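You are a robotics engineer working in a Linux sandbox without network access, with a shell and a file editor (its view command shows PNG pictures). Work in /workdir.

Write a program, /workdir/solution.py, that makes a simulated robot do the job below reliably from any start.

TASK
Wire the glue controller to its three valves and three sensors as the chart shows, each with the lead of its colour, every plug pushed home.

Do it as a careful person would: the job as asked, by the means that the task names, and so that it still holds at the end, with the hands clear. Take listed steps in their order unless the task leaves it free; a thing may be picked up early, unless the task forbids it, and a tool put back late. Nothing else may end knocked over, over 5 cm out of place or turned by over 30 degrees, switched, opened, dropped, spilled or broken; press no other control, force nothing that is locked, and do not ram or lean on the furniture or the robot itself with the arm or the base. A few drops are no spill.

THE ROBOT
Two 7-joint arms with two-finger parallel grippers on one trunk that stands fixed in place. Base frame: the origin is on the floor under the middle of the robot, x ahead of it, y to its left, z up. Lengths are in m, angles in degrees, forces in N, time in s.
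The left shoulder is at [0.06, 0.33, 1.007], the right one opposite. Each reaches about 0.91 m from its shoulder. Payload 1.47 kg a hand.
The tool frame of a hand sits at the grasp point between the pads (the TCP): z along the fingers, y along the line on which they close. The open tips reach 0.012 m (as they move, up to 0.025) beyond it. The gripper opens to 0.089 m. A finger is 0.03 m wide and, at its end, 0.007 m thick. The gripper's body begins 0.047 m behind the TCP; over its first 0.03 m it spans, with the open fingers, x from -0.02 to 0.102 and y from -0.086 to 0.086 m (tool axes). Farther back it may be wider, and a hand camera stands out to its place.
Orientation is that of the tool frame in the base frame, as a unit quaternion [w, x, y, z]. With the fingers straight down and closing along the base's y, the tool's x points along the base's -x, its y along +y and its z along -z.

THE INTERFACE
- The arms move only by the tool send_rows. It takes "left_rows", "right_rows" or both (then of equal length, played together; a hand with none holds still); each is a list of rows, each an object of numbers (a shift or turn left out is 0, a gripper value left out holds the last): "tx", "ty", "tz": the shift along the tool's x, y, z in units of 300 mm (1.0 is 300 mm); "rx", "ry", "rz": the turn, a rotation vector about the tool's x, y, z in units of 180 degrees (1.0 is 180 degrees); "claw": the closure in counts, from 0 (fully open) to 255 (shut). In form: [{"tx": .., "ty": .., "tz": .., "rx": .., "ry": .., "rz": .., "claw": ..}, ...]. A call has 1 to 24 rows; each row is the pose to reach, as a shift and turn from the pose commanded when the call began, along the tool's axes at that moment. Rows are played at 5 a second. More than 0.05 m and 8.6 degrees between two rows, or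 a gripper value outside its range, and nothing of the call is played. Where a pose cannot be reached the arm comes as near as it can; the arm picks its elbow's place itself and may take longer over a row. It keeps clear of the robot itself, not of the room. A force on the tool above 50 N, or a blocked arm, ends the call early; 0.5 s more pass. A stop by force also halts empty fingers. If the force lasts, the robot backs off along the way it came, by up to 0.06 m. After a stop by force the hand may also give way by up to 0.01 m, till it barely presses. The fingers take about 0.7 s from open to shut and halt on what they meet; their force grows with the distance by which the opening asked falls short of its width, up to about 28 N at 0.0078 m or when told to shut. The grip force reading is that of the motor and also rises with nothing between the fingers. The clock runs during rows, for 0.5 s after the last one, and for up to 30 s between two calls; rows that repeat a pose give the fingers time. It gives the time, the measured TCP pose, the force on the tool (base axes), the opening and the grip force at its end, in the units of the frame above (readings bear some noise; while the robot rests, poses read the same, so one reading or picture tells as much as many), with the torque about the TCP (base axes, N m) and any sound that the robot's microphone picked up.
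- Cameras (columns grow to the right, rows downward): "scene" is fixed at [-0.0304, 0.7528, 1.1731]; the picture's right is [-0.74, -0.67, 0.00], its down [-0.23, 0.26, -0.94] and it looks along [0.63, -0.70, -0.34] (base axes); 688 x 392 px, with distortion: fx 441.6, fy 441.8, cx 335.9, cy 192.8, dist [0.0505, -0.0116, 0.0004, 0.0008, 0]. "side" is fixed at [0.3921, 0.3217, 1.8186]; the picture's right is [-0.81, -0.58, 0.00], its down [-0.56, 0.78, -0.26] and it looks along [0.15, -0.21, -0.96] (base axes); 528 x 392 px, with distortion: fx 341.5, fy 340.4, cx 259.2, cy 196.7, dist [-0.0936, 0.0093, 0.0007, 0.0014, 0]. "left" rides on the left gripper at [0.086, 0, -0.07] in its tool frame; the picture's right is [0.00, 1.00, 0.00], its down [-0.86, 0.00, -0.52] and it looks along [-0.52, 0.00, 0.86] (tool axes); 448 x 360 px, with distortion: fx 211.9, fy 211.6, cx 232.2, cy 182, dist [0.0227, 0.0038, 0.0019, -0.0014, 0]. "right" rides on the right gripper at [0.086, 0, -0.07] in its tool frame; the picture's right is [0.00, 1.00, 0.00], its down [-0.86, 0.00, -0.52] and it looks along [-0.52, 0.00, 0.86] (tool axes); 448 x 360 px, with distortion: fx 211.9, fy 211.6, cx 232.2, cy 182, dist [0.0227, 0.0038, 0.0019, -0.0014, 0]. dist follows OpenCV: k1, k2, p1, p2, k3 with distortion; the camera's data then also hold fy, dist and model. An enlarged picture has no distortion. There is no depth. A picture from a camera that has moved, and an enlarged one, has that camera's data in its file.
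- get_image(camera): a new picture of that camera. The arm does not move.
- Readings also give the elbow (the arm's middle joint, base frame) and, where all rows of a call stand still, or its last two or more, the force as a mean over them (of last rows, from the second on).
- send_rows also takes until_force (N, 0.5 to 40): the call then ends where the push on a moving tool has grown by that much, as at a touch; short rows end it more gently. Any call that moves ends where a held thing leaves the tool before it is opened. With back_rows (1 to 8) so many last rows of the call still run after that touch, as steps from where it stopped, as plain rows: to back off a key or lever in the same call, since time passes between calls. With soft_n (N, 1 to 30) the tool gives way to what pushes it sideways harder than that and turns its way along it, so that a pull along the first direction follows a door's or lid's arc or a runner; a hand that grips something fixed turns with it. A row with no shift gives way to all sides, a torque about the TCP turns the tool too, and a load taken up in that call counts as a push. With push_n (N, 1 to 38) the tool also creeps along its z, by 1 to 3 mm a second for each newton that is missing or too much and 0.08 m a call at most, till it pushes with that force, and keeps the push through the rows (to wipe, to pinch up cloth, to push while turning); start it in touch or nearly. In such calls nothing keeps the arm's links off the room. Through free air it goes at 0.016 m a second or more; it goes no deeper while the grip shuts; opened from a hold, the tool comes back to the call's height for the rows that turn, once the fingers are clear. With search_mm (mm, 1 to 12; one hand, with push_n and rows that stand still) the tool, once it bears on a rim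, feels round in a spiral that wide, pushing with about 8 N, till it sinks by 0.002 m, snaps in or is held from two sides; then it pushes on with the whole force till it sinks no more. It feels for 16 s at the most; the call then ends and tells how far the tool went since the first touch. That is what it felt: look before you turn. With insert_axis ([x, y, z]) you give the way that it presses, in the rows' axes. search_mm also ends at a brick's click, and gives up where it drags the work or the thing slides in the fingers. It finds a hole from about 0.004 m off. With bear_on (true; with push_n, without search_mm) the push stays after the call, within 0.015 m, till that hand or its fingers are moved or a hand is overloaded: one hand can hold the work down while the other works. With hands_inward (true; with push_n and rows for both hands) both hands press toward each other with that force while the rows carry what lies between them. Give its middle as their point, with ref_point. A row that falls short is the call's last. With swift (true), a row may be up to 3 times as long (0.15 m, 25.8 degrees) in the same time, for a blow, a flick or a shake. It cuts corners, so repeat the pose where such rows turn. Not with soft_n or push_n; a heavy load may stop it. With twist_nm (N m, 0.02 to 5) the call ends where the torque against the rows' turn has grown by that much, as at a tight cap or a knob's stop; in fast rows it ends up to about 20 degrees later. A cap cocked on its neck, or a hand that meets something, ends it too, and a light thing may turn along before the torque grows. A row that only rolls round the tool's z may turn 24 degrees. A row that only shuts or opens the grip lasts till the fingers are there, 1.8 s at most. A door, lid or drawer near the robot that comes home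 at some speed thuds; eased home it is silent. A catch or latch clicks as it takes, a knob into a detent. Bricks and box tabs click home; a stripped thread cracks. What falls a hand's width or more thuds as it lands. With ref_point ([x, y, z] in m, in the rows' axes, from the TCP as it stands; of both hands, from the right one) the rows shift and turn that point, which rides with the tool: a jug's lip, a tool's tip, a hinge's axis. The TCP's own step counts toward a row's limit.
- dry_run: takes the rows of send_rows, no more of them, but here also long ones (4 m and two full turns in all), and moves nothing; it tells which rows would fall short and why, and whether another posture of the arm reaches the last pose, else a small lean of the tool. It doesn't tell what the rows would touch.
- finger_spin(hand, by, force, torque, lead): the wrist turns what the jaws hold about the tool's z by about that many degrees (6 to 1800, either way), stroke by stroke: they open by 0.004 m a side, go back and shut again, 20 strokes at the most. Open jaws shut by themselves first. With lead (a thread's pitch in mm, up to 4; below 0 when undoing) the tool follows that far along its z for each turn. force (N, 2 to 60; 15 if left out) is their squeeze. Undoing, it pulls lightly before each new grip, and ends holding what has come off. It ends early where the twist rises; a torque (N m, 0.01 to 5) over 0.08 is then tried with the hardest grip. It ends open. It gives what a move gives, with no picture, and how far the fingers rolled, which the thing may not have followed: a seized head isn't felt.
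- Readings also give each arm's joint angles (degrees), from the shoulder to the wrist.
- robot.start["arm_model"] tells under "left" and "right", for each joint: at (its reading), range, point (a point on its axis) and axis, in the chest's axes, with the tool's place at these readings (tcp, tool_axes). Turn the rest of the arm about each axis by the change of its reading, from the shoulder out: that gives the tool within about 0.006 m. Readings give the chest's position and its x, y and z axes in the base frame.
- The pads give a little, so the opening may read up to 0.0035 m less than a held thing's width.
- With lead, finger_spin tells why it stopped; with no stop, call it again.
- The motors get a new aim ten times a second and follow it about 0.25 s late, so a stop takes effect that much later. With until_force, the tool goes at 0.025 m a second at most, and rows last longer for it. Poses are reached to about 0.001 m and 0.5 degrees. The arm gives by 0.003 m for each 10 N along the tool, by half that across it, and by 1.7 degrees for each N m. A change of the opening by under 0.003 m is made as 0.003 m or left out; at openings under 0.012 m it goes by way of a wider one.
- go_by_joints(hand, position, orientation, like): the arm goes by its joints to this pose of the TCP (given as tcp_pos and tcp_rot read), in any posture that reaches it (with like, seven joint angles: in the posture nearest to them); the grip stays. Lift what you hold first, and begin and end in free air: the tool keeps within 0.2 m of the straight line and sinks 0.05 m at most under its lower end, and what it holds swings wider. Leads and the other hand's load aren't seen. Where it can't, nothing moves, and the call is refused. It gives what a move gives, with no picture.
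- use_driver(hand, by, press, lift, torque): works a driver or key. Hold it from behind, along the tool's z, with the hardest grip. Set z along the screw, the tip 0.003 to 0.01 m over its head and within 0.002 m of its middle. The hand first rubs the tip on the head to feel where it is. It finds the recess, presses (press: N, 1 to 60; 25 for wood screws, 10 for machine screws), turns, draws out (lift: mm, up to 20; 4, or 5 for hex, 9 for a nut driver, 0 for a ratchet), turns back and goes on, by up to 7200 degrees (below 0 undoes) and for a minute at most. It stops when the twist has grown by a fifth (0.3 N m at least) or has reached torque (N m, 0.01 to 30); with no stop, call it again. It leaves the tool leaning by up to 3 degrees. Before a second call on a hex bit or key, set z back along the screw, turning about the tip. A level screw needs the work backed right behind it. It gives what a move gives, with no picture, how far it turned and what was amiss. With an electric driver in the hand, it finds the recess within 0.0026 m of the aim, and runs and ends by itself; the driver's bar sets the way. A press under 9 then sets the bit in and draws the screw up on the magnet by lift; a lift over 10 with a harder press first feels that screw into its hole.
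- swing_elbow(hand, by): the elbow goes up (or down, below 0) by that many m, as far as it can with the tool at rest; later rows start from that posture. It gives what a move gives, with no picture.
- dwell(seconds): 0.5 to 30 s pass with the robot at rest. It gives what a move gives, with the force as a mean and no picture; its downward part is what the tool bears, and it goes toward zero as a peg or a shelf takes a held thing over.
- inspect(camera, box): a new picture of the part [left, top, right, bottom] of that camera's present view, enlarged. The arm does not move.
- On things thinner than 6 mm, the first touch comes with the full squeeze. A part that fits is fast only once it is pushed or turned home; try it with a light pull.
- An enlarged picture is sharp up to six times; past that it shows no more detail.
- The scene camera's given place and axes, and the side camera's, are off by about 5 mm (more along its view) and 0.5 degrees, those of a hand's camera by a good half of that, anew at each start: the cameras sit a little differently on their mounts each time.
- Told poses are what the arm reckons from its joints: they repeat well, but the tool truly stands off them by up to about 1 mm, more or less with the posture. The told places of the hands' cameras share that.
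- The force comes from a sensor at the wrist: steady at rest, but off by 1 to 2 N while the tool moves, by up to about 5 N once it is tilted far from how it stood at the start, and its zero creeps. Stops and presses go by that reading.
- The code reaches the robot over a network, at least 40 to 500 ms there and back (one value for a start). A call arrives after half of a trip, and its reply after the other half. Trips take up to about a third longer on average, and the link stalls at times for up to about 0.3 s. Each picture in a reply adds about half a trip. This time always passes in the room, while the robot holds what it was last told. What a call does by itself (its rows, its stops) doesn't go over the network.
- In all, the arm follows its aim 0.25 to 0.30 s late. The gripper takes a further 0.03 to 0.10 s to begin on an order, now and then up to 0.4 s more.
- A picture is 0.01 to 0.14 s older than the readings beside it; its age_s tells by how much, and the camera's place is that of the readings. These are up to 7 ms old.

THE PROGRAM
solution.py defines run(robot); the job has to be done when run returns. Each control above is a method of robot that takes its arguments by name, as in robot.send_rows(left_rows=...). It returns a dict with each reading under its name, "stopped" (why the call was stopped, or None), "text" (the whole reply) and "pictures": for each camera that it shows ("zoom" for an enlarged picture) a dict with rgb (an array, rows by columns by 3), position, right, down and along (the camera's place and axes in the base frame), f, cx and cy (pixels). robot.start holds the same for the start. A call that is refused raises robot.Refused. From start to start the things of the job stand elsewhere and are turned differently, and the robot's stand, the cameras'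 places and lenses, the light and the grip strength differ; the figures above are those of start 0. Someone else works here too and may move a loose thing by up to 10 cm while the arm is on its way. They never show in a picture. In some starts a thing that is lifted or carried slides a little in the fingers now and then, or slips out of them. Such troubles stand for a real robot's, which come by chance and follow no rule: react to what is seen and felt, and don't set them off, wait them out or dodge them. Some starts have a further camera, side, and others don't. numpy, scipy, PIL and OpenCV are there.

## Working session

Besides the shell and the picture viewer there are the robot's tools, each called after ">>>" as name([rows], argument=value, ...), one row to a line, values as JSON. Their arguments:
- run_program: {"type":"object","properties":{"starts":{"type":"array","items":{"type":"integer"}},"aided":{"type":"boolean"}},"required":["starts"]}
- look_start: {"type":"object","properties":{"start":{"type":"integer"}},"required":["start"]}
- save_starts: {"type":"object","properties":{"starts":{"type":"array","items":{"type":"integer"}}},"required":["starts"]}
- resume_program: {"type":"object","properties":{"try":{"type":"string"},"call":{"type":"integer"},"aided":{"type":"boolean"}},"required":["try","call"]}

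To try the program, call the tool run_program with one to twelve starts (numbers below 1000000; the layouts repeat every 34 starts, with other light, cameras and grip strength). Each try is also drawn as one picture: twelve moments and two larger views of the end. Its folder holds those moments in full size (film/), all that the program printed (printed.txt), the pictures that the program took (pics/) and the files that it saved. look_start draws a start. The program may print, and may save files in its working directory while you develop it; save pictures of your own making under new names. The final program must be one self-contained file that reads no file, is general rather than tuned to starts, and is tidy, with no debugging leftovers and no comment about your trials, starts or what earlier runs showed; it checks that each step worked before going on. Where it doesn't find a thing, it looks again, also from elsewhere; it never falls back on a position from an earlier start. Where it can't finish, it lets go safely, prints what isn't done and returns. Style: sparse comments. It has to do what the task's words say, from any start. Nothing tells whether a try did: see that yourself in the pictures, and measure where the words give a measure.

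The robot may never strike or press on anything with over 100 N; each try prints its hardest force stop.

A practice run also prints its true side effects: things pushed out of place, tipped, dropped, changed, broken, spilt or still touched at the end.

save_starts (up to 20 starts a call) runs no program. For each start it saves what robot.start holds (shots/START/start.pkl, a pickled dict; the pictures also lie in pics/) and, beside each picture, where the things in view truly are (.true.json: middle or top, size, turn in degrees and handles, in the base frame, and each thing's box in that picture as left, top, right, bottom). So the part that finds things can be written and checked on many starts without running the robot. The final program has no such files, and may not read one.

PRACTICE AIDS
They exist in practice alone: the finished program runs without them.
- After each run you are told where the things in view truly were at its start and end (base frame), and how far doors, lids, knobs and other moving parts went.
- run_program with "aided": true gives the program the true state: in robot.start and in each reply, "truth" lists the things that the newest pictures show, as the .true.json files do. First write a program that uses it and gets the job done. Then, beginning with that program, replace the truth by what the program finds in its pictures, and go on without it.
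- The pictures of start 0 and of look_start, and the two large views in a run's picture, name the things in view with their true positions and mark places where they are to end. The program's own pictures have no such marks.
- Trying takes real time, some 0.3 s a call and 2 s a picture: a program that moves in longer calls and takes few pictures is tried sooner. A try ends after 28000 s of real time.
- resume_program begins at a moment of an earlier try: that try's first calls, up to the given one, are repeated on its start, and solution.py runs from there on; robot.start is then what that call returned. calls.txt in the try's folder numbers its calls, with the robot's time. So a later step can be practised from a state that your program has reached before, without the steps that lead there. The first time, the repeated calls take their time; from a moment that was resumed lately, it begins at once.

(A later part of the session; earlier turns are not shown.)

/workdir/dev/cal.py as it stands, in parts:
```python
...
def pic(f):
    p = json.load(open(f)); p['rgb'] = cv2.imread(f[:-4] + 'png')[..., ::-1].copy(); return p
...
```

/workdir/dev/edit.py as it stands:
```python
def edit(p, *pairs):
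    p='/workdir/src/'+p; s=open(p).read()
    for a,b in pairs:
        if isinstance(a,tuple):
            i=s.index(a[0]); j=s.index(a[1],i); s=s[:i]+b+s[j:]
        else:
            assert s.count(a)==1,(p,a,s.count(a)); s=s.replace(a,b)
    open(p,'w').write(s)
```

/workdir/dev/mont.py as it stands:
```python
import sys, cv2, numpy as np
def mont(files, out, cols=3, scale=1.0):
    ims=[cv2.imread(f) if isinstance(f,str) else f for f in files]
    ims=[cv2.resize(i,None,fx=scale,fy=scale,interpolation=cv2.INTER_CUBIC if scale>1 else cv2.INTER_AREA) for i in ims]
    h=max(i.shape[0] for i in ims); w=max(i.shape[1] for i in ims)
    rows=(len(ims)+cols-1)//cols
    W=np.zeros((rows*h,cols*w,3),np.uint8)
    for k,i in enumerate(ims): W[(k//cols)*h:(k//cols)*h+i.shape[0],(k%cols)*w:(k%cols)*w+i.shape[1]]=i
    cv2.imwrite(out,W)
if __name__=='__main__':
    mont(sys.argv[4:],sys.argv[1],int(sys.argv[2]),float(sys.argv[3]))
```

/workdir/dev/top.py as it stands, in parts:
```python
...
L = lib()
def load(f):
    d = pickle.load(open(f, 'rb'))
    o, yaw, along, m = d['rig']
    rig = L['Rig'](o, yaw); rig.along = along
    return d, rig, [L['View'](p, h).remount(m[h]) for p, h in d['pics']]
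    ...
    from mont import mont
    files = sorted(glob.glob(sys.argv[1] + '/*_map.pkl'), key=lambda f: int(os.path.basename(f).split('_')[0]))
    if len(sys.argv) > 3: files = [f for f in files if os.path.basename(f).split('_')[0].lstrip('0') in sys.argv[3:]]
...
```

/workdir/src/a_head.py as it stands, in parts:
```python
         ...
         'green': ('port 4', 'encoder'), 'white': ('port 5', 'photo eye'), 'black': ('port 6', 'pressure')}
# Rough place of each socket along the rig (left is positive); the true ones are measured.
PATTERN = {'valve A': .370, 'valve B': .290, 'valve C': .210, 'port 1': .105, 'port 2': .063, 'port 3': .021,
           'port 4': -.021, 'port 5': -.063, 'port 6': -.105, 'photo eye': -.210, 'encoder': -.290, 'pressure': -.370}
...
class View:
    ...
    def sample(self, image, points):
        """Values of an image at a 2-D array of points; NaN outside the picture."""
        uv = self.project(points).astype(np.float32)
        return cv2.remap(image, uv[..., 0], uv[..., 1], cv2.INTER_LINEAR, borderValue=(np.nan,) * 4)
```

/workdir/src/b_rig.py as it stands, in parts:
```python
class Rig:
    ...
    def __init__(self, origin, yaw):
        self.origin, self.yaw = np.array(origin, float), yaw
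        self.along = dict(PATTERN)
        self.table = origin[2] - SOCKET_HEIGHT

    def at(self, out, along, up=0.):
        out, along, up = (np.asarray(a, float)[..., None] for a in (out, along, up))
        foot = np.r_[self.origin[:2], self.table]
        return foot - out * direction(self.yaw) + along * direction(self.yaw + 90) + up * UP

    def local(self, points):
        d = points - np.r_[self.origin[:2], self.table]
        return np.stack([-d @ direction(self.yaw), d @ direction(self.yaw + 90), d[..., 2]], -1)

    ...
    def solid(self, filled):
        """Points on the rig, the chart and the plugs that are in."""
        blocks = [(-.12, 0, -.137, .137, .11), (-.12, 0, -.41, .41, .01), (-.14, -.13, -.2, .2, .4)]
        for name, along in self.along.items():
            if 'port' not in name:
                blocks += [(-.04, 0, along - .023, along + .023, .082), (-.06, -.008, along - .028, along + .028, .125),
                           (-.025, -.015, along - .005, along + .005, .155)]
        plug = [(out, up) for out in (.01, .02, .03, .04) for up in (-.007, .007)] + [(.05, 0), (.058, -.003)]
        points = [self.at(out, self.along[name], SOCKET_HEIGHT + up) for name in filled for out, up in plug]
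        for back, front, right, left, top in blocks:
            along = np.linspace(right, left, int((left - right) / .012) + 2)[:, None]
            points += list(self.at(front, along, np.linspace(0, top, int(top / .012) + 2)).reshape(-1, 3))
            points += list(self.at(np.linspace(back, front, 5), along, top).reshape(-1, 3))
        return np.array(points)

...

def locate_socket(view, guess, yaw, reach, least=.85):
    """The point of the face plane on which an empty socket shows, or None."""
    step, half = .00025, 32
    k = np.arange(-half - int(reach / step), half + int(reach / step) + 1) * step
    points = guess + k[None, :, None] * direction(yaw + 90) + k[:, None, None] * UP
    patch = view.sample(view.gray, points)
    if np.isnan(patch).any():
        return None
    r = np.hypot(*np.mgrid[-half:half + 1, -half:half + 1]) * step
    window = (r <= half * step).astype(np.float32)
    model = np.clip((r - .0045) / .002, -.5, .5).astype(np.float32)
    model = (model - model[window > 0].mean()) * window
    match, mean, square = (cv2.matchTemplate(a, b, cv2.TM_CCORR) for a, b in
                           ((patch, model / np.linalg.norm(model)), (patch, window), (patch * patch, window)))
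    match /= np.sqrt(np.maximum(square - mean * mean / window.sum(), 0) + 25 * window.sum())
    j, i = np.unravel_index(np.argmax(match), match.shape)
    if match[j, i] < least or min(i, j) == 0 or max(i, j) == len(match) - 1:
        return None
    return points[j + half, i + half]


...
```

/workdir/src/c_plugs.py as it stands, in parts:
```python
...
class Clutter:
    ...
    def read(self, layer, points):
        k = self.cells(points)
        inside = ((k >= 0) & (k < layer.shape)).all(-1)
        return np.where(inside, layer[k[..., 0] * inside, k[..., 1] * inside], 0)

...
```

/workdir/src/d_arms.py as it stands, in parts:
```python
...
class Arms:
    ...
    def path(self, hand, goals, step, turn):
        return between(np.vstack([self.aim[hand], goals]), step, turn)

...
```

View /tmp/a.png

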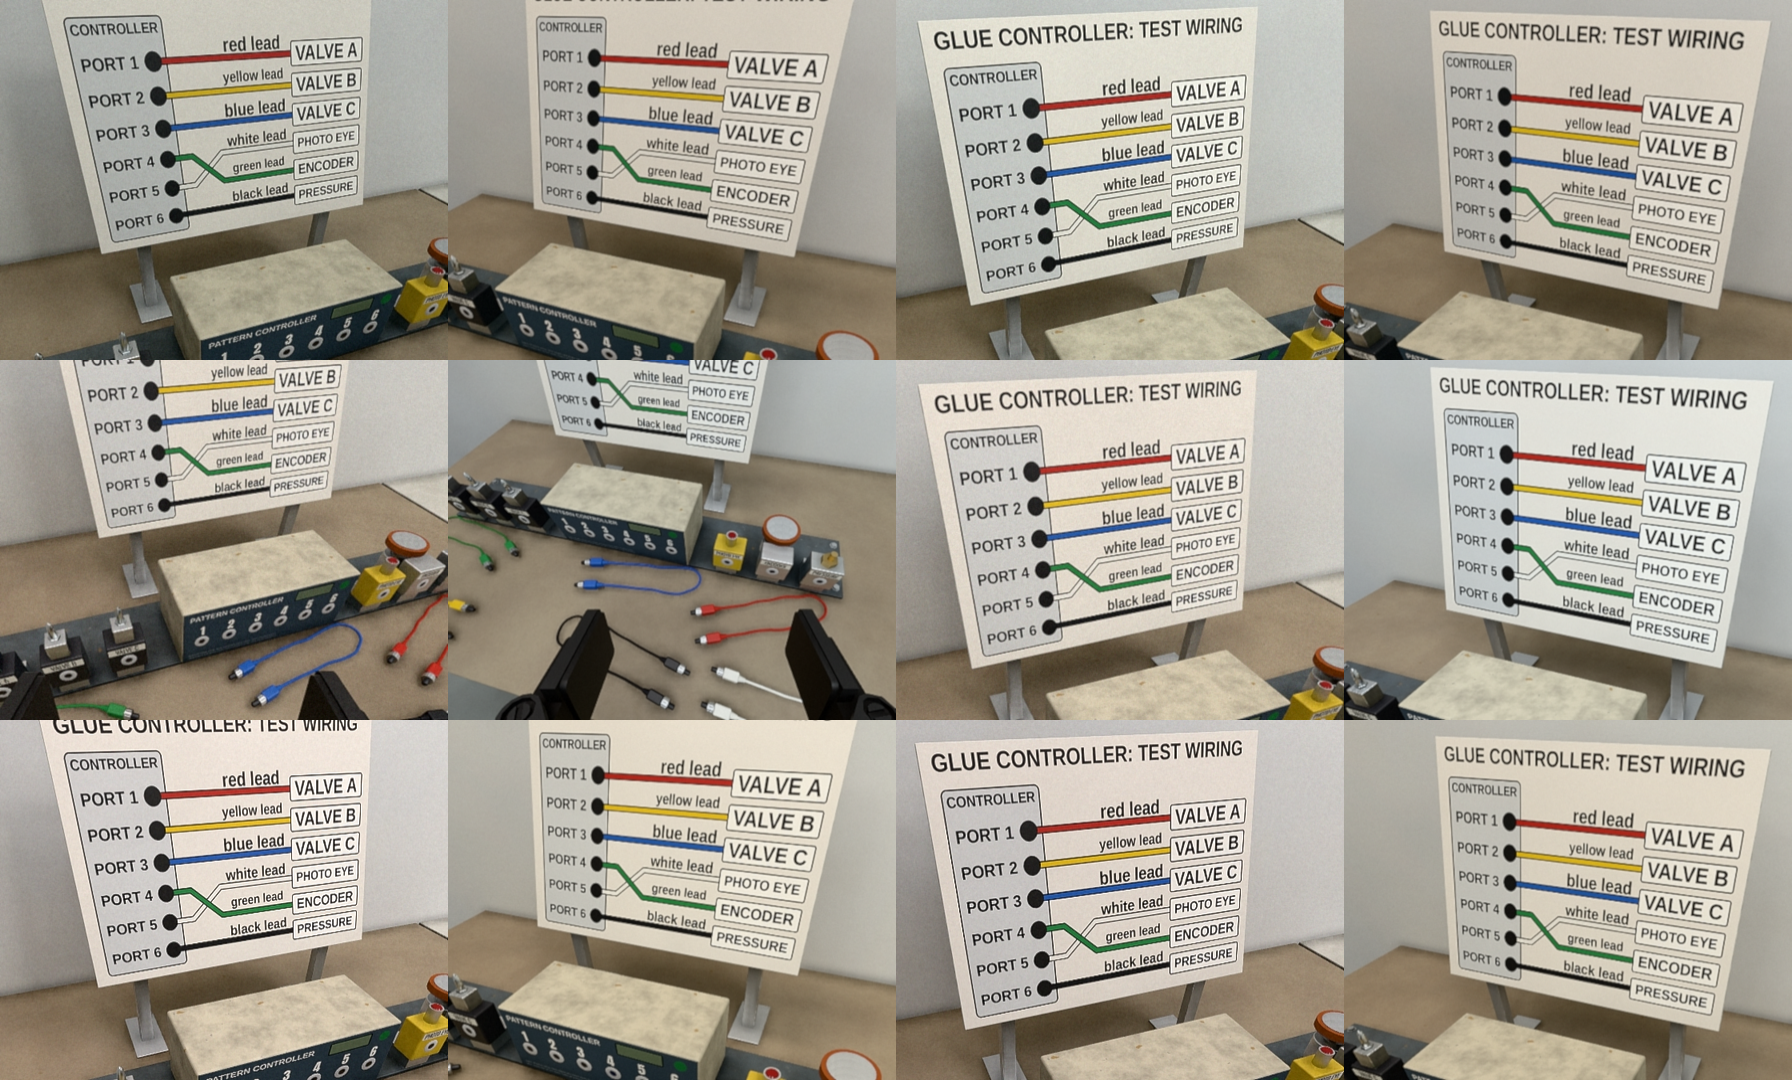

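```bash
cd /workdir; cat > /tmp/t.py <<'EOF'
import sys, glob, os; sys.path.insert(0,'/workdir/dev')
from top import load, L
from mont import mont
import numpy as np, cv2
np.set_printoptions(suppress=True, precision=4)
def ray(v,uv):
    n=np.r_[(np.array(uv)-v.centre)/v.focal,1]; return v.position, v.position+v.axes.T@n
imgs=[]
for f in sorted(glob.glob('runs/028*/*_chart.pkl')):
    d,rig,views=load(f)
    D=[]
    for v in views[2:]:
        m=np.uint8(v.rgb.max(2)<70); m=cv2.morphologyEx(m,cv2.MORPH_OPEN,L['disc'](10))
        n,lab,st,cen=cv2.connectedComponentsWithStats(m)
        c=[cen[k] for k in range(1,n) if 60<st[k,4]<400 and 100<cen[k][0]<200 and cen[k][1]<330]
        D.append(sorted(c,key=lambda p:p[1])[:6])
    P=np.array([rig.local(L['crossing']([ray(v,D[i][k]) for i,v in enumerate(views[2:])])) for k in range(6)])
    print(f); print(P)
    a=(P[0]-P[5]); a/=np.linalg.norm(a)
    s,t=np.mgrid[.08:-.22:-.001, .22:-.22:-.001]
    pts=rig.at(P[0,0]+s*a[0], t, P[0,2]+s*a[2])
    for v in views[2:]: imgs.append(np.uint8(np.nan_to_num(v.sample(v.rgb,pts))[...,::-1]))
mont(imgs,'/tmp/a.png',2)
EOF
python3 /tmp/t.py
```

```text
Traceback (most recent call last):
  File "/tmp/t.py", line 17, in <module>
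    P=np.array([rig.local(L['crossing']([ray(v,D[i][k]) for i,v in enumerate(views[2:])])) for k in range(6)])
                                               ~~~~^^^
IndexError: list index out of range
```

View /tmp/a.png

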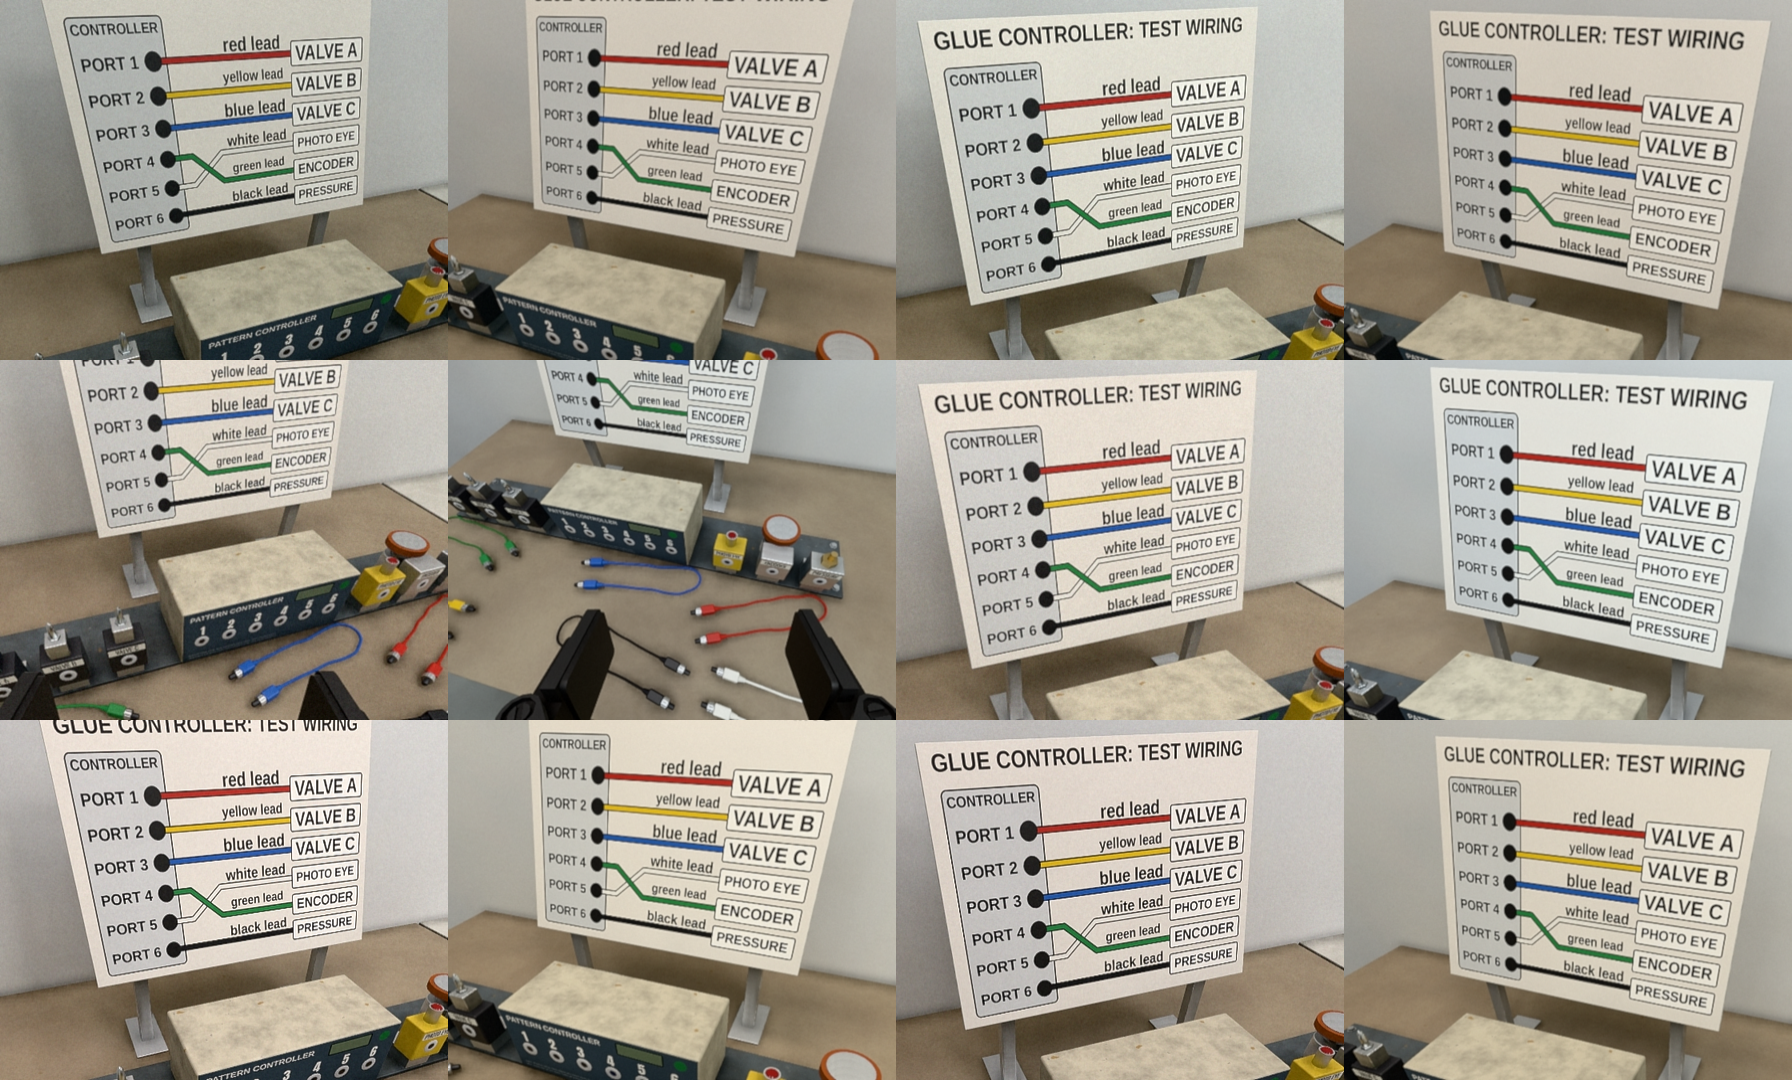

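```bash
cd /workdir; sed -i "s/v.rgb.max(2)<70); m=cv2.morphologyEx(m,cv2.MORPH_OPEN,L\['disc'\](10))/v.rgb.max(2)<85); m=cv2.morphologyEx(m,cv2.MORPH_OPEN,L['disc'](9))/; s/60<st\[k,4\]<400 and 100<cen\[k\]\[0\]<200 and cen\[k\]\[1\]<330/40<st[k,4]<700 and 120<cen[k][0]<190 and cen[k][1]<290/" /tmp/t.py; sed -i 's/^    P=np/    print([len(x) for x in D]); P=np/' /tmp/t.py; python3 /tmp/t.py
```

```text
[6, 6]
runs/028_start0/023_chart.pkl
[[-0.2564  0.1     0.3261]
 [-0.2443  0.1     0.2923]
 [-0.2318  0.0998  0.2583]
 [-0.2195  0.0998  0.2245]
 [-0.207   0.1     0.1907]
 [-0.1949  0.0997  0.1566]]
[6, 6]
runs/028_start1/023_chart.pkl
[[-0.2579  0.1013  0.3262]
 [-0.2456  0.1015  0.2922]
 [-0.2333  0.1013  0.2584]
 [-0.2207  0.1011  0.2245]
 [-0.2084  0.1015  0.1905]
 [-0.1957  0.1013  0.1569]]
[6, 6]
runs/028_start31/024_chart.pkl
[[-0.2547  0.0987  0.3247]
 [-0.2425  0.0987  0.291 ]
 [-0.2299  0.0986  0.2573]
 [-0.2177  0.0984  0.2237]
 [-0.2054  0.0988  0.1899]
 [-0.1931  0.0984  0.1562]]
```

```bash
cd /workdir; cat > /tmp/chart.py <<'EOF'
INKS = {'red': (.75, .2, .15), 'yellow': (.95, .8, .2), 'blue': (.15, .35, .7), 'green': (.15, .55, .25), 'white': (1, 1, 1), 'black': (.1, .1, .1)}
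def chart_patch(view, rig):
    down, right = np.mgrid[-.04:.22:.001, -.04:.25:.001]
    return view.sample(view.rgb, rig.at(-.256 + .342 * down, .1 - right, .326 - .94 * down))
EOF
cat > /tmp/t.py <<'EOF'
import sys, glob, os, pickle, json; sys.path.insert(0,'/workdir/dev')
from top import load, L
from cal import pic
from mont import mont
import numpy as np, cv2
exec(open('/tmp/chart.py').read(), L)
imgs=[]
seen=set()
for run in sorted(glob.glob('runs/02[1-7]_start*'), reverse=True):
    if not os.path.isdir(run): continue
    s=int(run.split('start')[1]); F=sorted(glob.glob(run+'/*_map.pkl'))
    if s in seen or len(F)<2: continue
    seen.add(s)
    d=pickle.load(open(F[1],'rb')); o,yaw,along,m=d['rig']; rig=L['Rig'](o,yaw)
    v=L['View'](pic(run+'/pics/000_scene.json'),'scene')
    im=np.uint8(np.nan_to_num(L['chart_patch'](v,rig))[...,::-1]).copy(); im=cv2.resize(im,None,fx=.7,fy=.7); cv2.putText(im,str(s),(3,14),0,.5,(255,0,255),1); imgs.append(im)
mont(imgs,'/tmp/a.png',9)
EOF
python3 /tmp/t.py
```

```text
(no output)
```

View /tmp/a.png

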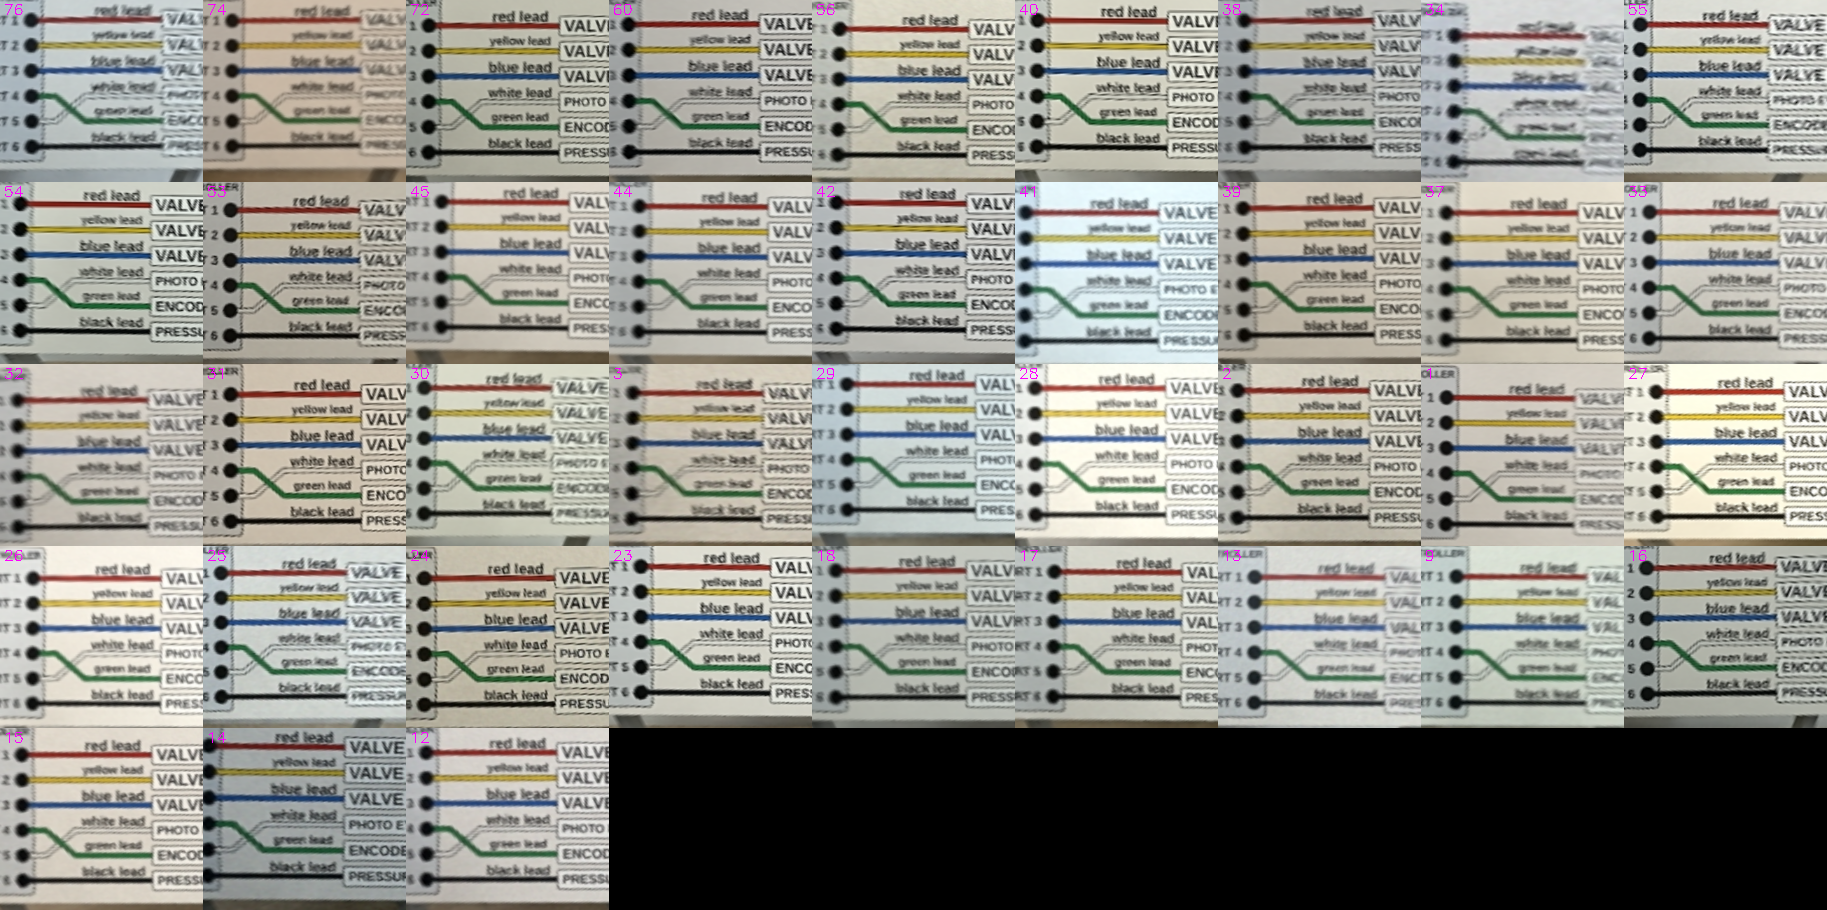

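```bash
cd /workdir; grep -n 'CHART' src/*.py dev/*.py | cut -c1-170
```

```text
src/a_head.py:15:CHART = {'red': ('port 1', 'valve A'), 'yellow': ('port 2', 'valve B'), 'blue': ('port 3', 'valve C'),
src/c_plugs.py:145:            masks = np.array([np.full_like(view.gray, .5)] + [view.masks[colour] for colour in CHART])
src/c_plugs.py:152:        self.masks = {colour: self.opened(labels == k + 2, 3) for k, colour in enumerate(CHART)}
src/c_plugs.py:155:        for colour in CHART:
src/c_plugs.py:158:                np.max([masks[c] > own * (c in ('black', 'white')) for c in CHART if c != colour], 0)
src/e_plan.py:57:        self.idle_steps, self.snags = dict.fromkeys(CHART, 0), dict.fromkeys(CHART, 0)
src/e_plan.py:60:        return [socket for socket in CHART[colour] if socket not in self.filled]
src/e_plan.py:64:        seated = self.filled & set(CHART[colour])
src/e_plan.py:118:        seated = [self.rig.along[socket] for socket in self.filled & set(CHART[colour])]
src/e_plan.py:148:        a, b = (self.rig.along[socket] for socket in CHART[colour])
src/e_plan.py:156:        loose = [colour for colour in CHART if len(self.free_sockets(colour)) == 2]
src/e_plan.py:157:        shades = {(a, b): [self.shading(a, plug) for plug in self.plugs[b]] or [0] for a in CHART for b in loose}
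src/e_plan.py:160:            piled = [sum(np.multiply(shades[a, b], a not in order[k:]) for a in CHART) for k, b in enumerate(order)]
src/f_job.py:62:        for colour in filter(plan.free_sockets, CHART):
src/f_job.py:73:        sockets = self.plan.filled & set(PATTERN if colour in ('black', 'white') else CHART[colour])
dev/det.py:13:    for c in L['CHART']:
dev/det.py:14:        loose=len([s for s in L['CHART'][c] if s not in d['filled']])
```

```bash
cd /workdir; python3 - <<'EOF'
import sys, re; sys.path.insert(0,'dev')
from edit import edit
edit('a_head.py', (("CHART = {", "# Rough place"), """# The share of red, green and blue light that each colour takes from white paper.
COLOURS = {'red': (.35, .8, .85), 'yellow': (.15, .3, .75), 'blue': (.85, .65, .35), 'green': (.8, .5, .75),
           'white': (.1, .1, .1), 'black': (.9, .9, .9)}
PORTS = [f'port {k}' for k in range(1, 7)]
DEVICES = ['valve A', 'valve B', 'valve C', 'photo eye', 'encoder', 'pressure']
"""),
 (("PATTERN = {", "SIDE = "), """PATTERN = dict(zip(PORTS + DEVICES, (.105, .063, .021, -.021, -.063, -.105, .37, .29, .21, -.21, -.29, -.37)))
"""))
for f in ('c_plugs.py','e_plan.py','f_job.py'):
    s=open('src/'+f).read()
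    s=s.replace('CHART[colour]','self.rig.chart[colour]').replace('CHART','COLOURS')
    open('src/'+f,'w').write(s)
edit('b_rig.py', ("        self.along = dict(PATTERN)\n", "        self.along, self.chart = dict(PATTERN), None\n"),
 ("        for name, along in self.along.items():\n            if 'port' not in name:\n                blocks += [(-.04, 0, along - .023, along + .023, .082), (-.06, -.008, along - .028, along + .028, .125),\n                           (-.025, -.015, along - .005, along + .005, .155)]\n",
  "        for along in map(self.along.get, DEVICES):\n            blocks += [(-.04, 0, along - .023, along + .023, .082), (-.06, -.008, along - .028, along + .028, .125),\n                       (-.025, -.015, along - .005, along + .005, .155)]\n"),
 ("def locate_socket(", '''def read_chart(view, rig):
    """The port and the device of each colour, or None if the view leaves a doubt.
    The chart leans behind the controller; lines run from a column of six port dots to a column of the devices."""
    down, right = np.mgrid[-.05:.23:.001, -.06:.25:.001]
    patch = np.nan_to_num(view.sample(view.rgb, rig.at(-.256 + .342 * down, .1 - right, .326 - .94 * down)), nan=255)
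    ink = 1 - patch / (np.percentile(patch, 70, axis=(0, 1)) + 1)
    rows, dots = 36 * np.arange(6), cv2.blur(np.float32(ink.min(2)), (11, 11))
    column = sum(dots[row:row + 100, :120] for row in rows)
    top, left = np.unravel_index(column.argmax(), column.shape)
    top, ends = np.clip(top, 6, 93), []
    for start, stop in ((14, 28), (140, 165)):
        lines = cv2.blur(ink[:, left + start:left + stop], (1, 3)).mean(1)
        seen = max((lines[top + rows + shift] for shift in range(-6, 7)), key=lambda line: line.max(1).sum())
        misfits = np.linalg.norm(.9 * seen[:, None] / max(seen.max(), .4) - list(COLOURS.values()), axis=2)
        ends.append(misfits.argmin(0))
        DEBUG.append((seen, misfits, dots[top + rows, left]))  #DBG
        if (misfits.argmin(1)[ends[-1]] != np.arange(6)).any() or misfits.min(0).max() > .45:
            return None
    return {colour: (PORTS[i], DEVICES[j]) for colour, i, j in zip(COLOURS, *ends)}


def locate_socket('''))
EOF
cat > dev/chart_test.py <<'EOF'
import sys, glob, os, pickle, json; sys.path.insert(0,'/workdir/dev')
from top import load, L
from cal import pic
import numpy as np, cv2
np.set_printoptions(suppress=True, precision=2, linewidth=200)
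TRUE = {'red': ('port 1', 'valve A'), 'yellow': ('port 2', 'valve B'), 'blue': ('port 3', 'valve C'), 'green': ('port 4', 'encoder'), 'white': ('port 5', 'photo eye'), 'black': ('port 6', 'pressure')}
cases=[]; rigs={}; seen=set()
for run in sorted(glob.glob('runs/0[2-9][0-9]_start*'), reverse=True):
    if not os.path.isdir(run): continue
    s=int(run.split('start')[1]); F=sorted(glob.glob(run+'/*_map.pkl'))
    if s in seen or len(F)<2 or not os.path.exists(run+'/pics/000_scene.json'): continue
    seen.add(s)
    d=pickle.load(open(F[0],'rb')); o,yaw,along,m=d['rig']; rigs[s%34]=rig=L['Rig'](o,yaw)
    cases.append((run, L['View'](pic(run+'/pics/000_scene.json'),'scene'), rig))
for f in glob.glob('shots/*/start.pkl'):
    s=int(f.split('/')[1])
    if s not in seen and s%34 in rigs: cases.append((f, L['View'](pickle.load(open(f,'rb'))['pictures']['scene'],'scene'), rigs[s%34]))
for f in glob.glob('runs/028*/*_chart.pkl'):
    d,rig,views=load(f); cases+=[(f+str(k),v,rig) for k,v in enumerate(views)]
A=[]; out=[]
for name,v,rig in cases:
    L['DEBUG']=D=[]
    c=L['read_chart'](v,rig)
    worst=max(m.min(0).max() for _,m,_ in D); margin=min(min((np.sort(m,0)[1]-m.min(0)).min(), (np.sort(m,1)[:,1]-m.min(1)).min()) for _,m,_ in D)
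    out.append((round(float(margin),2), name, 'OK' if c==TRUE else c, round(float(worst),2), D[0][2].min().round(2)))
    if c==TRUE: A+=[.9*D[0][0]/D[0][0].max(), .9*D[1][0][[0,1,2,4,3,5]]/D[1][0].max()]
print(len(out), 'cases;', sum(o[2]=='OK' for o in out), 'right;', sum(o[2] is None for o in out), 'unread')
for o in sorted(out, key=lambda o:o[0])[:8]: print(o)
print([o for o in out if o[2]!='OK'], 'worst misfit', max(o[3] for o in out if o[2]=='OK'))
print(np.mean(A,0), np.std(A,0).max(1))
EOF
python3 dev/chart_test.py
```

```text
64 cases; 60 right; 4 unread
(0.01, 'runs/028_start1/023_chart.pkl1', None, 0.52, np.float32(0.0))
(0.03, 'runs/021_start14', None, 0.29, np.float32(0.9))
(0.04, 'runs/024_start24', 'OK', 0.3, np.float32(0.88))
(0.04, 'shots/5/start.pkl', None, 0.47, np.float32(0.81))
(0.05, 'runs/028_start31/024_chart.pkl0', 'OK', 0.4, np.float32(0.82))
(0.05, 'runs/028_start1/023_chart.pkl0', None, 0.31, np.float32(0.55))
(0.09, 'shots/4/start.pkl', 'OK', 0.38, np.float32(0.91))
(0.1, 'shots/21/start.pkl', 'OK', 0.36, np.float32(0.9))
[(0.03, 'runs/021_start14', None, 0.29, np.float32(0.9)), (0.04, 'shots/5/start.pkl', None, 0.47, np.float32(0.81)), (0.05, 'runs/028_start1/023_chart.pkl0', None, 0.31, np.float32(0.55)), (0.01, 'runs/028_start1/023_chart.pkl1', None, 0.52, np.float32(0.0))] worst misfit 0.4
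[[0.38 0.77 0.8 ]
 [0.13 0.23 0.69]
 [0.8  0.65 0.38]
 [0.79 0.54 0.72]
 [0.08 0.07 0.07]
 [0.89 0.89 0.89]] [0.06 0.07 0.06 0.04 0.08 0.02]
```

```bash
cd /workdir; cat >> dev/chart_test.py <<'EOF'
if len(sys.argv)>1:
  for o in sorted(out, key=lambda o:o[0])[:7]:
    name,v,rig=[c for c in cases if c[0]==o[1]][0]
    L['DEBUG']=D=[]; L['read_chart'](v,rig); print(name)
    for s,m,_ in D: print('  ', s.round(2).tolist().__repr__().replace('0000','')[:0], ' | '.join(' '.join('%.2f'%x for x in r) for r in s))
EOF
python3 dev/chart_test.py v | tail -22
```

```text
 [0.13 0.23 0.69]
 [0.8  0.65 0.38]
 [0.79 0.54 0.72]
 [0.08 0.07 0.07]
 [0.89 0.89 0.89]] [0.06 0.07 0.06 0.04 0.08 0.02]
runs/028_start1/023_chart.pkl1
    0.00 0.00 0.00 | 0.00 0.00 0.00 | 0.83 0.57 0.76 | 0.19 0.18 0.20 | 0.91 0.90 0.91 | 0.57 0.61 0.67
runs/021_start14
    0.42 0.73 0.73 | 0.15 0.24 0.64 | 0.85 0.68 0.42 | 0.83 0.58 0.72 | 0.23 0.23 0.22 | 0.71 0.70 0.68
runs/024_start24
    0.43 0.76 0.81 | 0.37 0.45 0.78 | 0.75 0.62 0.42 | 0.79 0.57 0.75 | 0.26 0.25 0.26 | 0.83 0.84 0.86
    0.42 0.79 0.84 | 0.17 0.28 0.74 | 0.79 0.62 0.36 | 0.11 0.10 0.09 | 0.81 0.55 0.76 | 0.88 0.89 0.92
shots/5/start.pkl
    0.30 0.74 0.77 | 0.08 0.19 0.66 | 0.81 0.66 0.43 | 0.82 0.58 0.75 | 0.33 0.33 0.35 | 0.77 0.76 0.78
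runs/028_start31/024_chart.pkl0
    0.44 0.75 0.77 | 0.32 0.40 0.79 | 0.78 0.66 0.42 | 0.78 0.56 0.72 | 0.30 0.29 0.29 | 0.79 0.80 0.79
    0.34 0.76 0.79 | 0.16 0.28 0.78 | 0.78 0.63 0.34 | 0.13 0.12 0.11 | 0.78 0.51 0.71 | 0.87 0.87 0.87
runs/028_start1/023_chart.pkl0
    0.04 0.17 0.78 | 0.80 0.60 0.24 | 0.78 0.46 0.68 | 0.01 -0.01 -0.01 | 0.88 0.88 0.87 | 0.57 0.63 0.70
shots/4/start.pkl
    0.40 0.81 0.84 | 0.13 0.22 0.68 | 0.85 0.69 0.46 | 0.78 0.53 0.68 | 0.30 0.29 0.30 | 0.80 0.79 0.78
    0.40 0.73 0.75 | 0.33 0.41 0.78 | 0.82 0.65 0.40 | 0.18 0.17 0.16 | 0.84 0.56 0.73 | 0.93 0.91 0.90
```

```bash
cd /workdir; python3 - <<'EOF'
import sys, re; sys.path.insert(0,'dev')
from edit import edit
edit('b_rig.py', ("key=lambda line: line.max(1).sum())", "key=lambda inks: inks.std(1).sum())"),
("""        misfits = np.linalg.norm(.9 * seen[:, None] / max(seen.max(), .4) - list(COLOURS.values()), axis=2)
""","""        gaps = .9 * seen[:, None] / max(seen.max(), .4) - list(COLOURS.values())
        misfits = np.linalg.norm(gaps - .5 * gaps.mean(2, keepdims=True), axis=2)
"""), ("misfits.min(0).max() > .45", "misfits.min(0).max() > .3"))
edit('a_head.py', ("(.35, .8, .85), 'yellow': (.15, .3, .75), 'blue': (.85, .65, .35), 'green': (.8, .5, .75),", "(.4, .8, .8), 'yellow': (.15, .25, .7), 'blue': (.8, .65, .4), 'green': (.8, .55, .7),"))
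EOF
python3 dev/chart_test.py v
```

```text
64 cases; 60 right; 4 unread
(0.01, 'runs/028_start1/023_chart.pkl0', None, 0.26, np.float32(0.55))
(0.01, 'runs/028_start1/023_chart.pkl1', None, 0.4, np.float32(0.0))
(0.04, 'runs/024_start25', None, 0.23, np.float32(0.85))
(0.06, 'runs/026_start41', 'OK', 0.12, np.float32(0.84))
(0.07, 'runs/021_start14', None, 0.23, np.float32(0.9))
(0.12, 'runs/027_start34', 'OK', 0.15, np.float32(0.85))
(0.13, 'runs/026_start37', 'OK', 0.08, np.float32(0.89))
(0.15, 'shots/8/start.pkl', 'OK', 0.06, np.float32(0.84))
[(0.04, 'runs/024_start25', None, 0.23, np.float32(0.85)), (0.07, 'runs/021_start14', None, 0.23, np.float32(0.9)), (0.01, 'runs/028_start1/023_chart.pkl0', None, 0.26, np.float32(0.55)), (0.01, 'runs/028_start1/023_chart.pkl1', None, 0.4, np.float32(0.0))] worst misfit 0.19
[[0.36 0.77 0.8 ]
 [0.09 0.19 0.67]
 [0.8  0.64 0.36]
 [0.79 0.52 0.71]
 [0.04 0.04 0.03]
 [0.89 0.89 0.89]] [0.07 0.07 0.07 0.05 0.06 0.02]
runs/028_start1/023_chart.pkl0
    0.04 0.17 0.78 | 0.80 0.60 0.24 | 0.78 0.46 0.68 | 0.01 -0.01 -0.01 | 0.88 0.88 0.87 | 0.57 0.63 0.70
runs/028_start1/023_chart.pkl1
    0.00 0.00 0.00 | 0.00 0.00 0.00 | 0.83 0.57 0.76 | 0.19 0.18 0.20 | 0.91 0.90 0.91 | 0.57 0.61 0.67
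runs/024_start25
    0.39 0.76 0.79 | 0.10 0.19 0.66 | 0.81 0.65 0.39 | 0.81 0.54 0.72 | 0.16 0.15 0.15 | 0.75 0.74 0.74
    0.38 0.76 0.78 | 0.09 0.18 0.63 | 0.79 0.63 0.37 | 0.08 0.08 0.07 | 0.67 0.46 0.60 | 0.56 0.56 0.56
runs/026_start41
    0.46 0.74 0.74 | 0.20 0.27 0.58 | 0.74 0.62 0.42 | 0.73 0.54 0.64 | 0.19 0.18 0.17 | 0.65 0.62 0.62
    0.38 0.68 0.68 | 0.14 0.22 0.59 | 0.76 0.62 0.37 | 0.06 0.06 0.05 | 0.72 0.51 0.64 | 0.76 0.73 0.72
runs/021_start14
    0.44 0.80 0.80 | 0.10 0.19 0.63 | 0.84 0.67 0.42 | 0.80 0.57 0.70 | 0.34 0.34 0.33 | 0.53 0.51 0.50
runs/027_start34
    0.46 0.72 0.71 | 0.21 0.28 0.55 | 0.73 0.62 0.42 | 0.72 0.56 0.66 | 0.11 0.10 0.12 | 0.86 0.86 0.85
    0.43 0.67 0.68 | 0.17 0.25 0.53 | 0.72 0.61 0.41 | 0.06 0.05 0.05 | 0.69 0.54 0.65 | 0.77 0.76 0.76
runs/026_start37
    0.41 0.75 0.78 | 0.14 0.24 0.63 | 0.78 0.65 0.42 | 0.77 0.55 0.71 | 0.15 0.15 0.15 | 0.76 0.76 0.78
    0.36 0.76 0.79 | 0.09 0.20 0.67 | 0.80 0.65 0.39 | 0.03 0.03 0.03 | 0.77 0.53 0.72 | 0.85 0.85 0.87
```

```bash
cd /workdir; python3 - <<'EOF'
import sys, re; sys.path.insert(0,'dev')
from edit import edit
edit('b_rig.py', (("    rows, dots = 36", "        gaps = .9"), """    dots = cv2.blur(np.float32(ink.min(2)), (11, 11))
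    column = sum(dots[row:row + 100, :120] for row in range(0, 216, 36))
    (top, left), ends = np.unravel_index(column.argmax(), column.shape), []
    for start, stop in ((14, 28), (140, 165)):
        lines = cv2.blur(ink[:, left + start:left + stop], (1, 3)).mean(1)
        rows = (np.linspace(top + a, top + 180 + b, 6).round().astype(int) for a, b in product(range(-7, 8), repeat=2))
        seen = max((lines.take(k, 0, mode='clip') for k in rows), key=lambda inks: inks.std(1).sum() + .1 * inks.min(1).max())
"""), ("dots[top + rows, left]", "dots[top, left]"))
EOF
python3 dev/chart_test.py v
```

```text
64 cases; 62 right; 2 unread
(0.0, 'runs/028_start1/023_chart.pkl1', None, 0.41, np.float32(0.0))
(0.01, 'runs/028_start1/023_chart.pkl0', None, 0.26, np.float32(0.83))
(0.12, 'runs/027_start34', 'OK', 0.15, np.float32(0.85))
(0.15, 'runs/028_start0/023_chart.pkl2', 'OK', 0.16, np.float32(0.83))
(0.16, 'runs/028_start31/024_chart.pkl2', 'OK', 0.18, np.float32(0.84))
(0.16, 'runs/028_start1/023_chart.pkl3', 'OK', 0.19, np.float32(0.89))
(0.16, 'runs/028_start0/023_chart.pkl0', 'OK', 0.16, np.float32(0.82))
(0.16, 'runs/028_start0/023_chart.pkl3', 'OK', 0.19, np.float32(0.91))
[(0.01, 'runs/028_start1/023_chart.pkl0', None, 0.26, np.float32(0.83)), (0.0, 'runs/028_start1/023_chart.pkl1', None, 0.41, np.float32(0.0))] worst misfit 0.19
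[[0.35 0.76 0.79]
 [0.08 0.19 0.66]
 [0.79 0.62 0.35]
 [0.77 0.51 0.69]
 [0.03 0.03 0.02]
 [0.89 0.89 0.89]] [0.06 0.07 0.06 0.04 0.05 0.01]
runs/028_start1/023_chart.pkl1
    0.00 0.00 0.00 | 0.00 0.00 0.00 | 0.83 0.57 0.76 | 0.19 0.18 0.20 | 0.86 0.86 0.86 | 0.57 0.61 0.68
runs/028_start1/023_chart.pkl0
    0.04 0.17 0.78 | 0.80 0.60 0.24 | 0.78 0.46 0.68 | 0.01 -0.01 -0.01 | 0.88 0.88 0.87 | 0.57 0.63 0.70
runs/027_start34
    0.46 0.72 0.71 | 0.21 0.28 0.55 | 0.73 0.62 0.42 | 0.72 0.56 0.66 | 0.11 0.10 0.12 | 0.86 0.86 0.85
    0.44 0.69 0.69 | 0.17 0.24 0.53 | 0.72 0.61 0.41 | 0.06 0.05 0.05 | 0.69 0.54 0.65 | 0.77 0.76 0.76
runs/028_start0/023_chart.pkl2
    0.25 0.78 0.81 | 0.03 0.16 0.80 | 0.83 0.60 0.23 | 0.82 0.44 0.69 | -0.01 -0.03 -0.03 | 0.91 0.90 0.89
    0.25 0.79 0.81 | 0.03 0.16 0.80 | 0.83 0.61 0.24 | -0.02 -0.04 -0.05 | 0.81 0.45 0.69 | 0.91 0.89 0.89
runs/028_start31/024_chart.pkl2
    0.24 0.78 0.82 | 0.04 0.17 0.81 | 0.82 0.60 0.22 | 0.81 0.44 0.69 | -0.03 -0.04 -0.05 | 0.90 0.90 0.90
    0.23 0.77 0.81 | 0.02 0.15 0.79 | 0.81 0.59 0.22 | -0.03 -0.05 -0.06 | 0.80 0.43 0.68 | 0.90 0.90 0.90
runs/028_start1/023_chart.pkl3
    0.25 0.81 0.85 | 0.03 0.17 0.82 | 0.84 0.61 0.24 | 0.82 0.45 0.69 | -0.00 -0.02 -0.04 | 0.92 0.91 0.91
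    0.23 0.80 0.84 | 0.02 0.16 0.82 | 0.84 0.60 0.22 | -0.01 -0.03 -0.04 | 0.82 0.45 0.69 | 0.91 0.90 0.90
runs/028_start0/023_chart.pkl0
    0.26 0.78 0.80 | 0.04 0.17 0.78 | 0.82 0.60 0.24 | 0.81 0.46 0.68 | -0.02 -0.03 -0.04 | 0.91 0.90 0.89
    0.25 0.78 0.80 | 0.03 0.16 0.78 | 0.82 0.60 0.23 | -0.02 -0.04 -0.05 | 0.81 0.46 0.69 | 0.89 0.88 0.87
```

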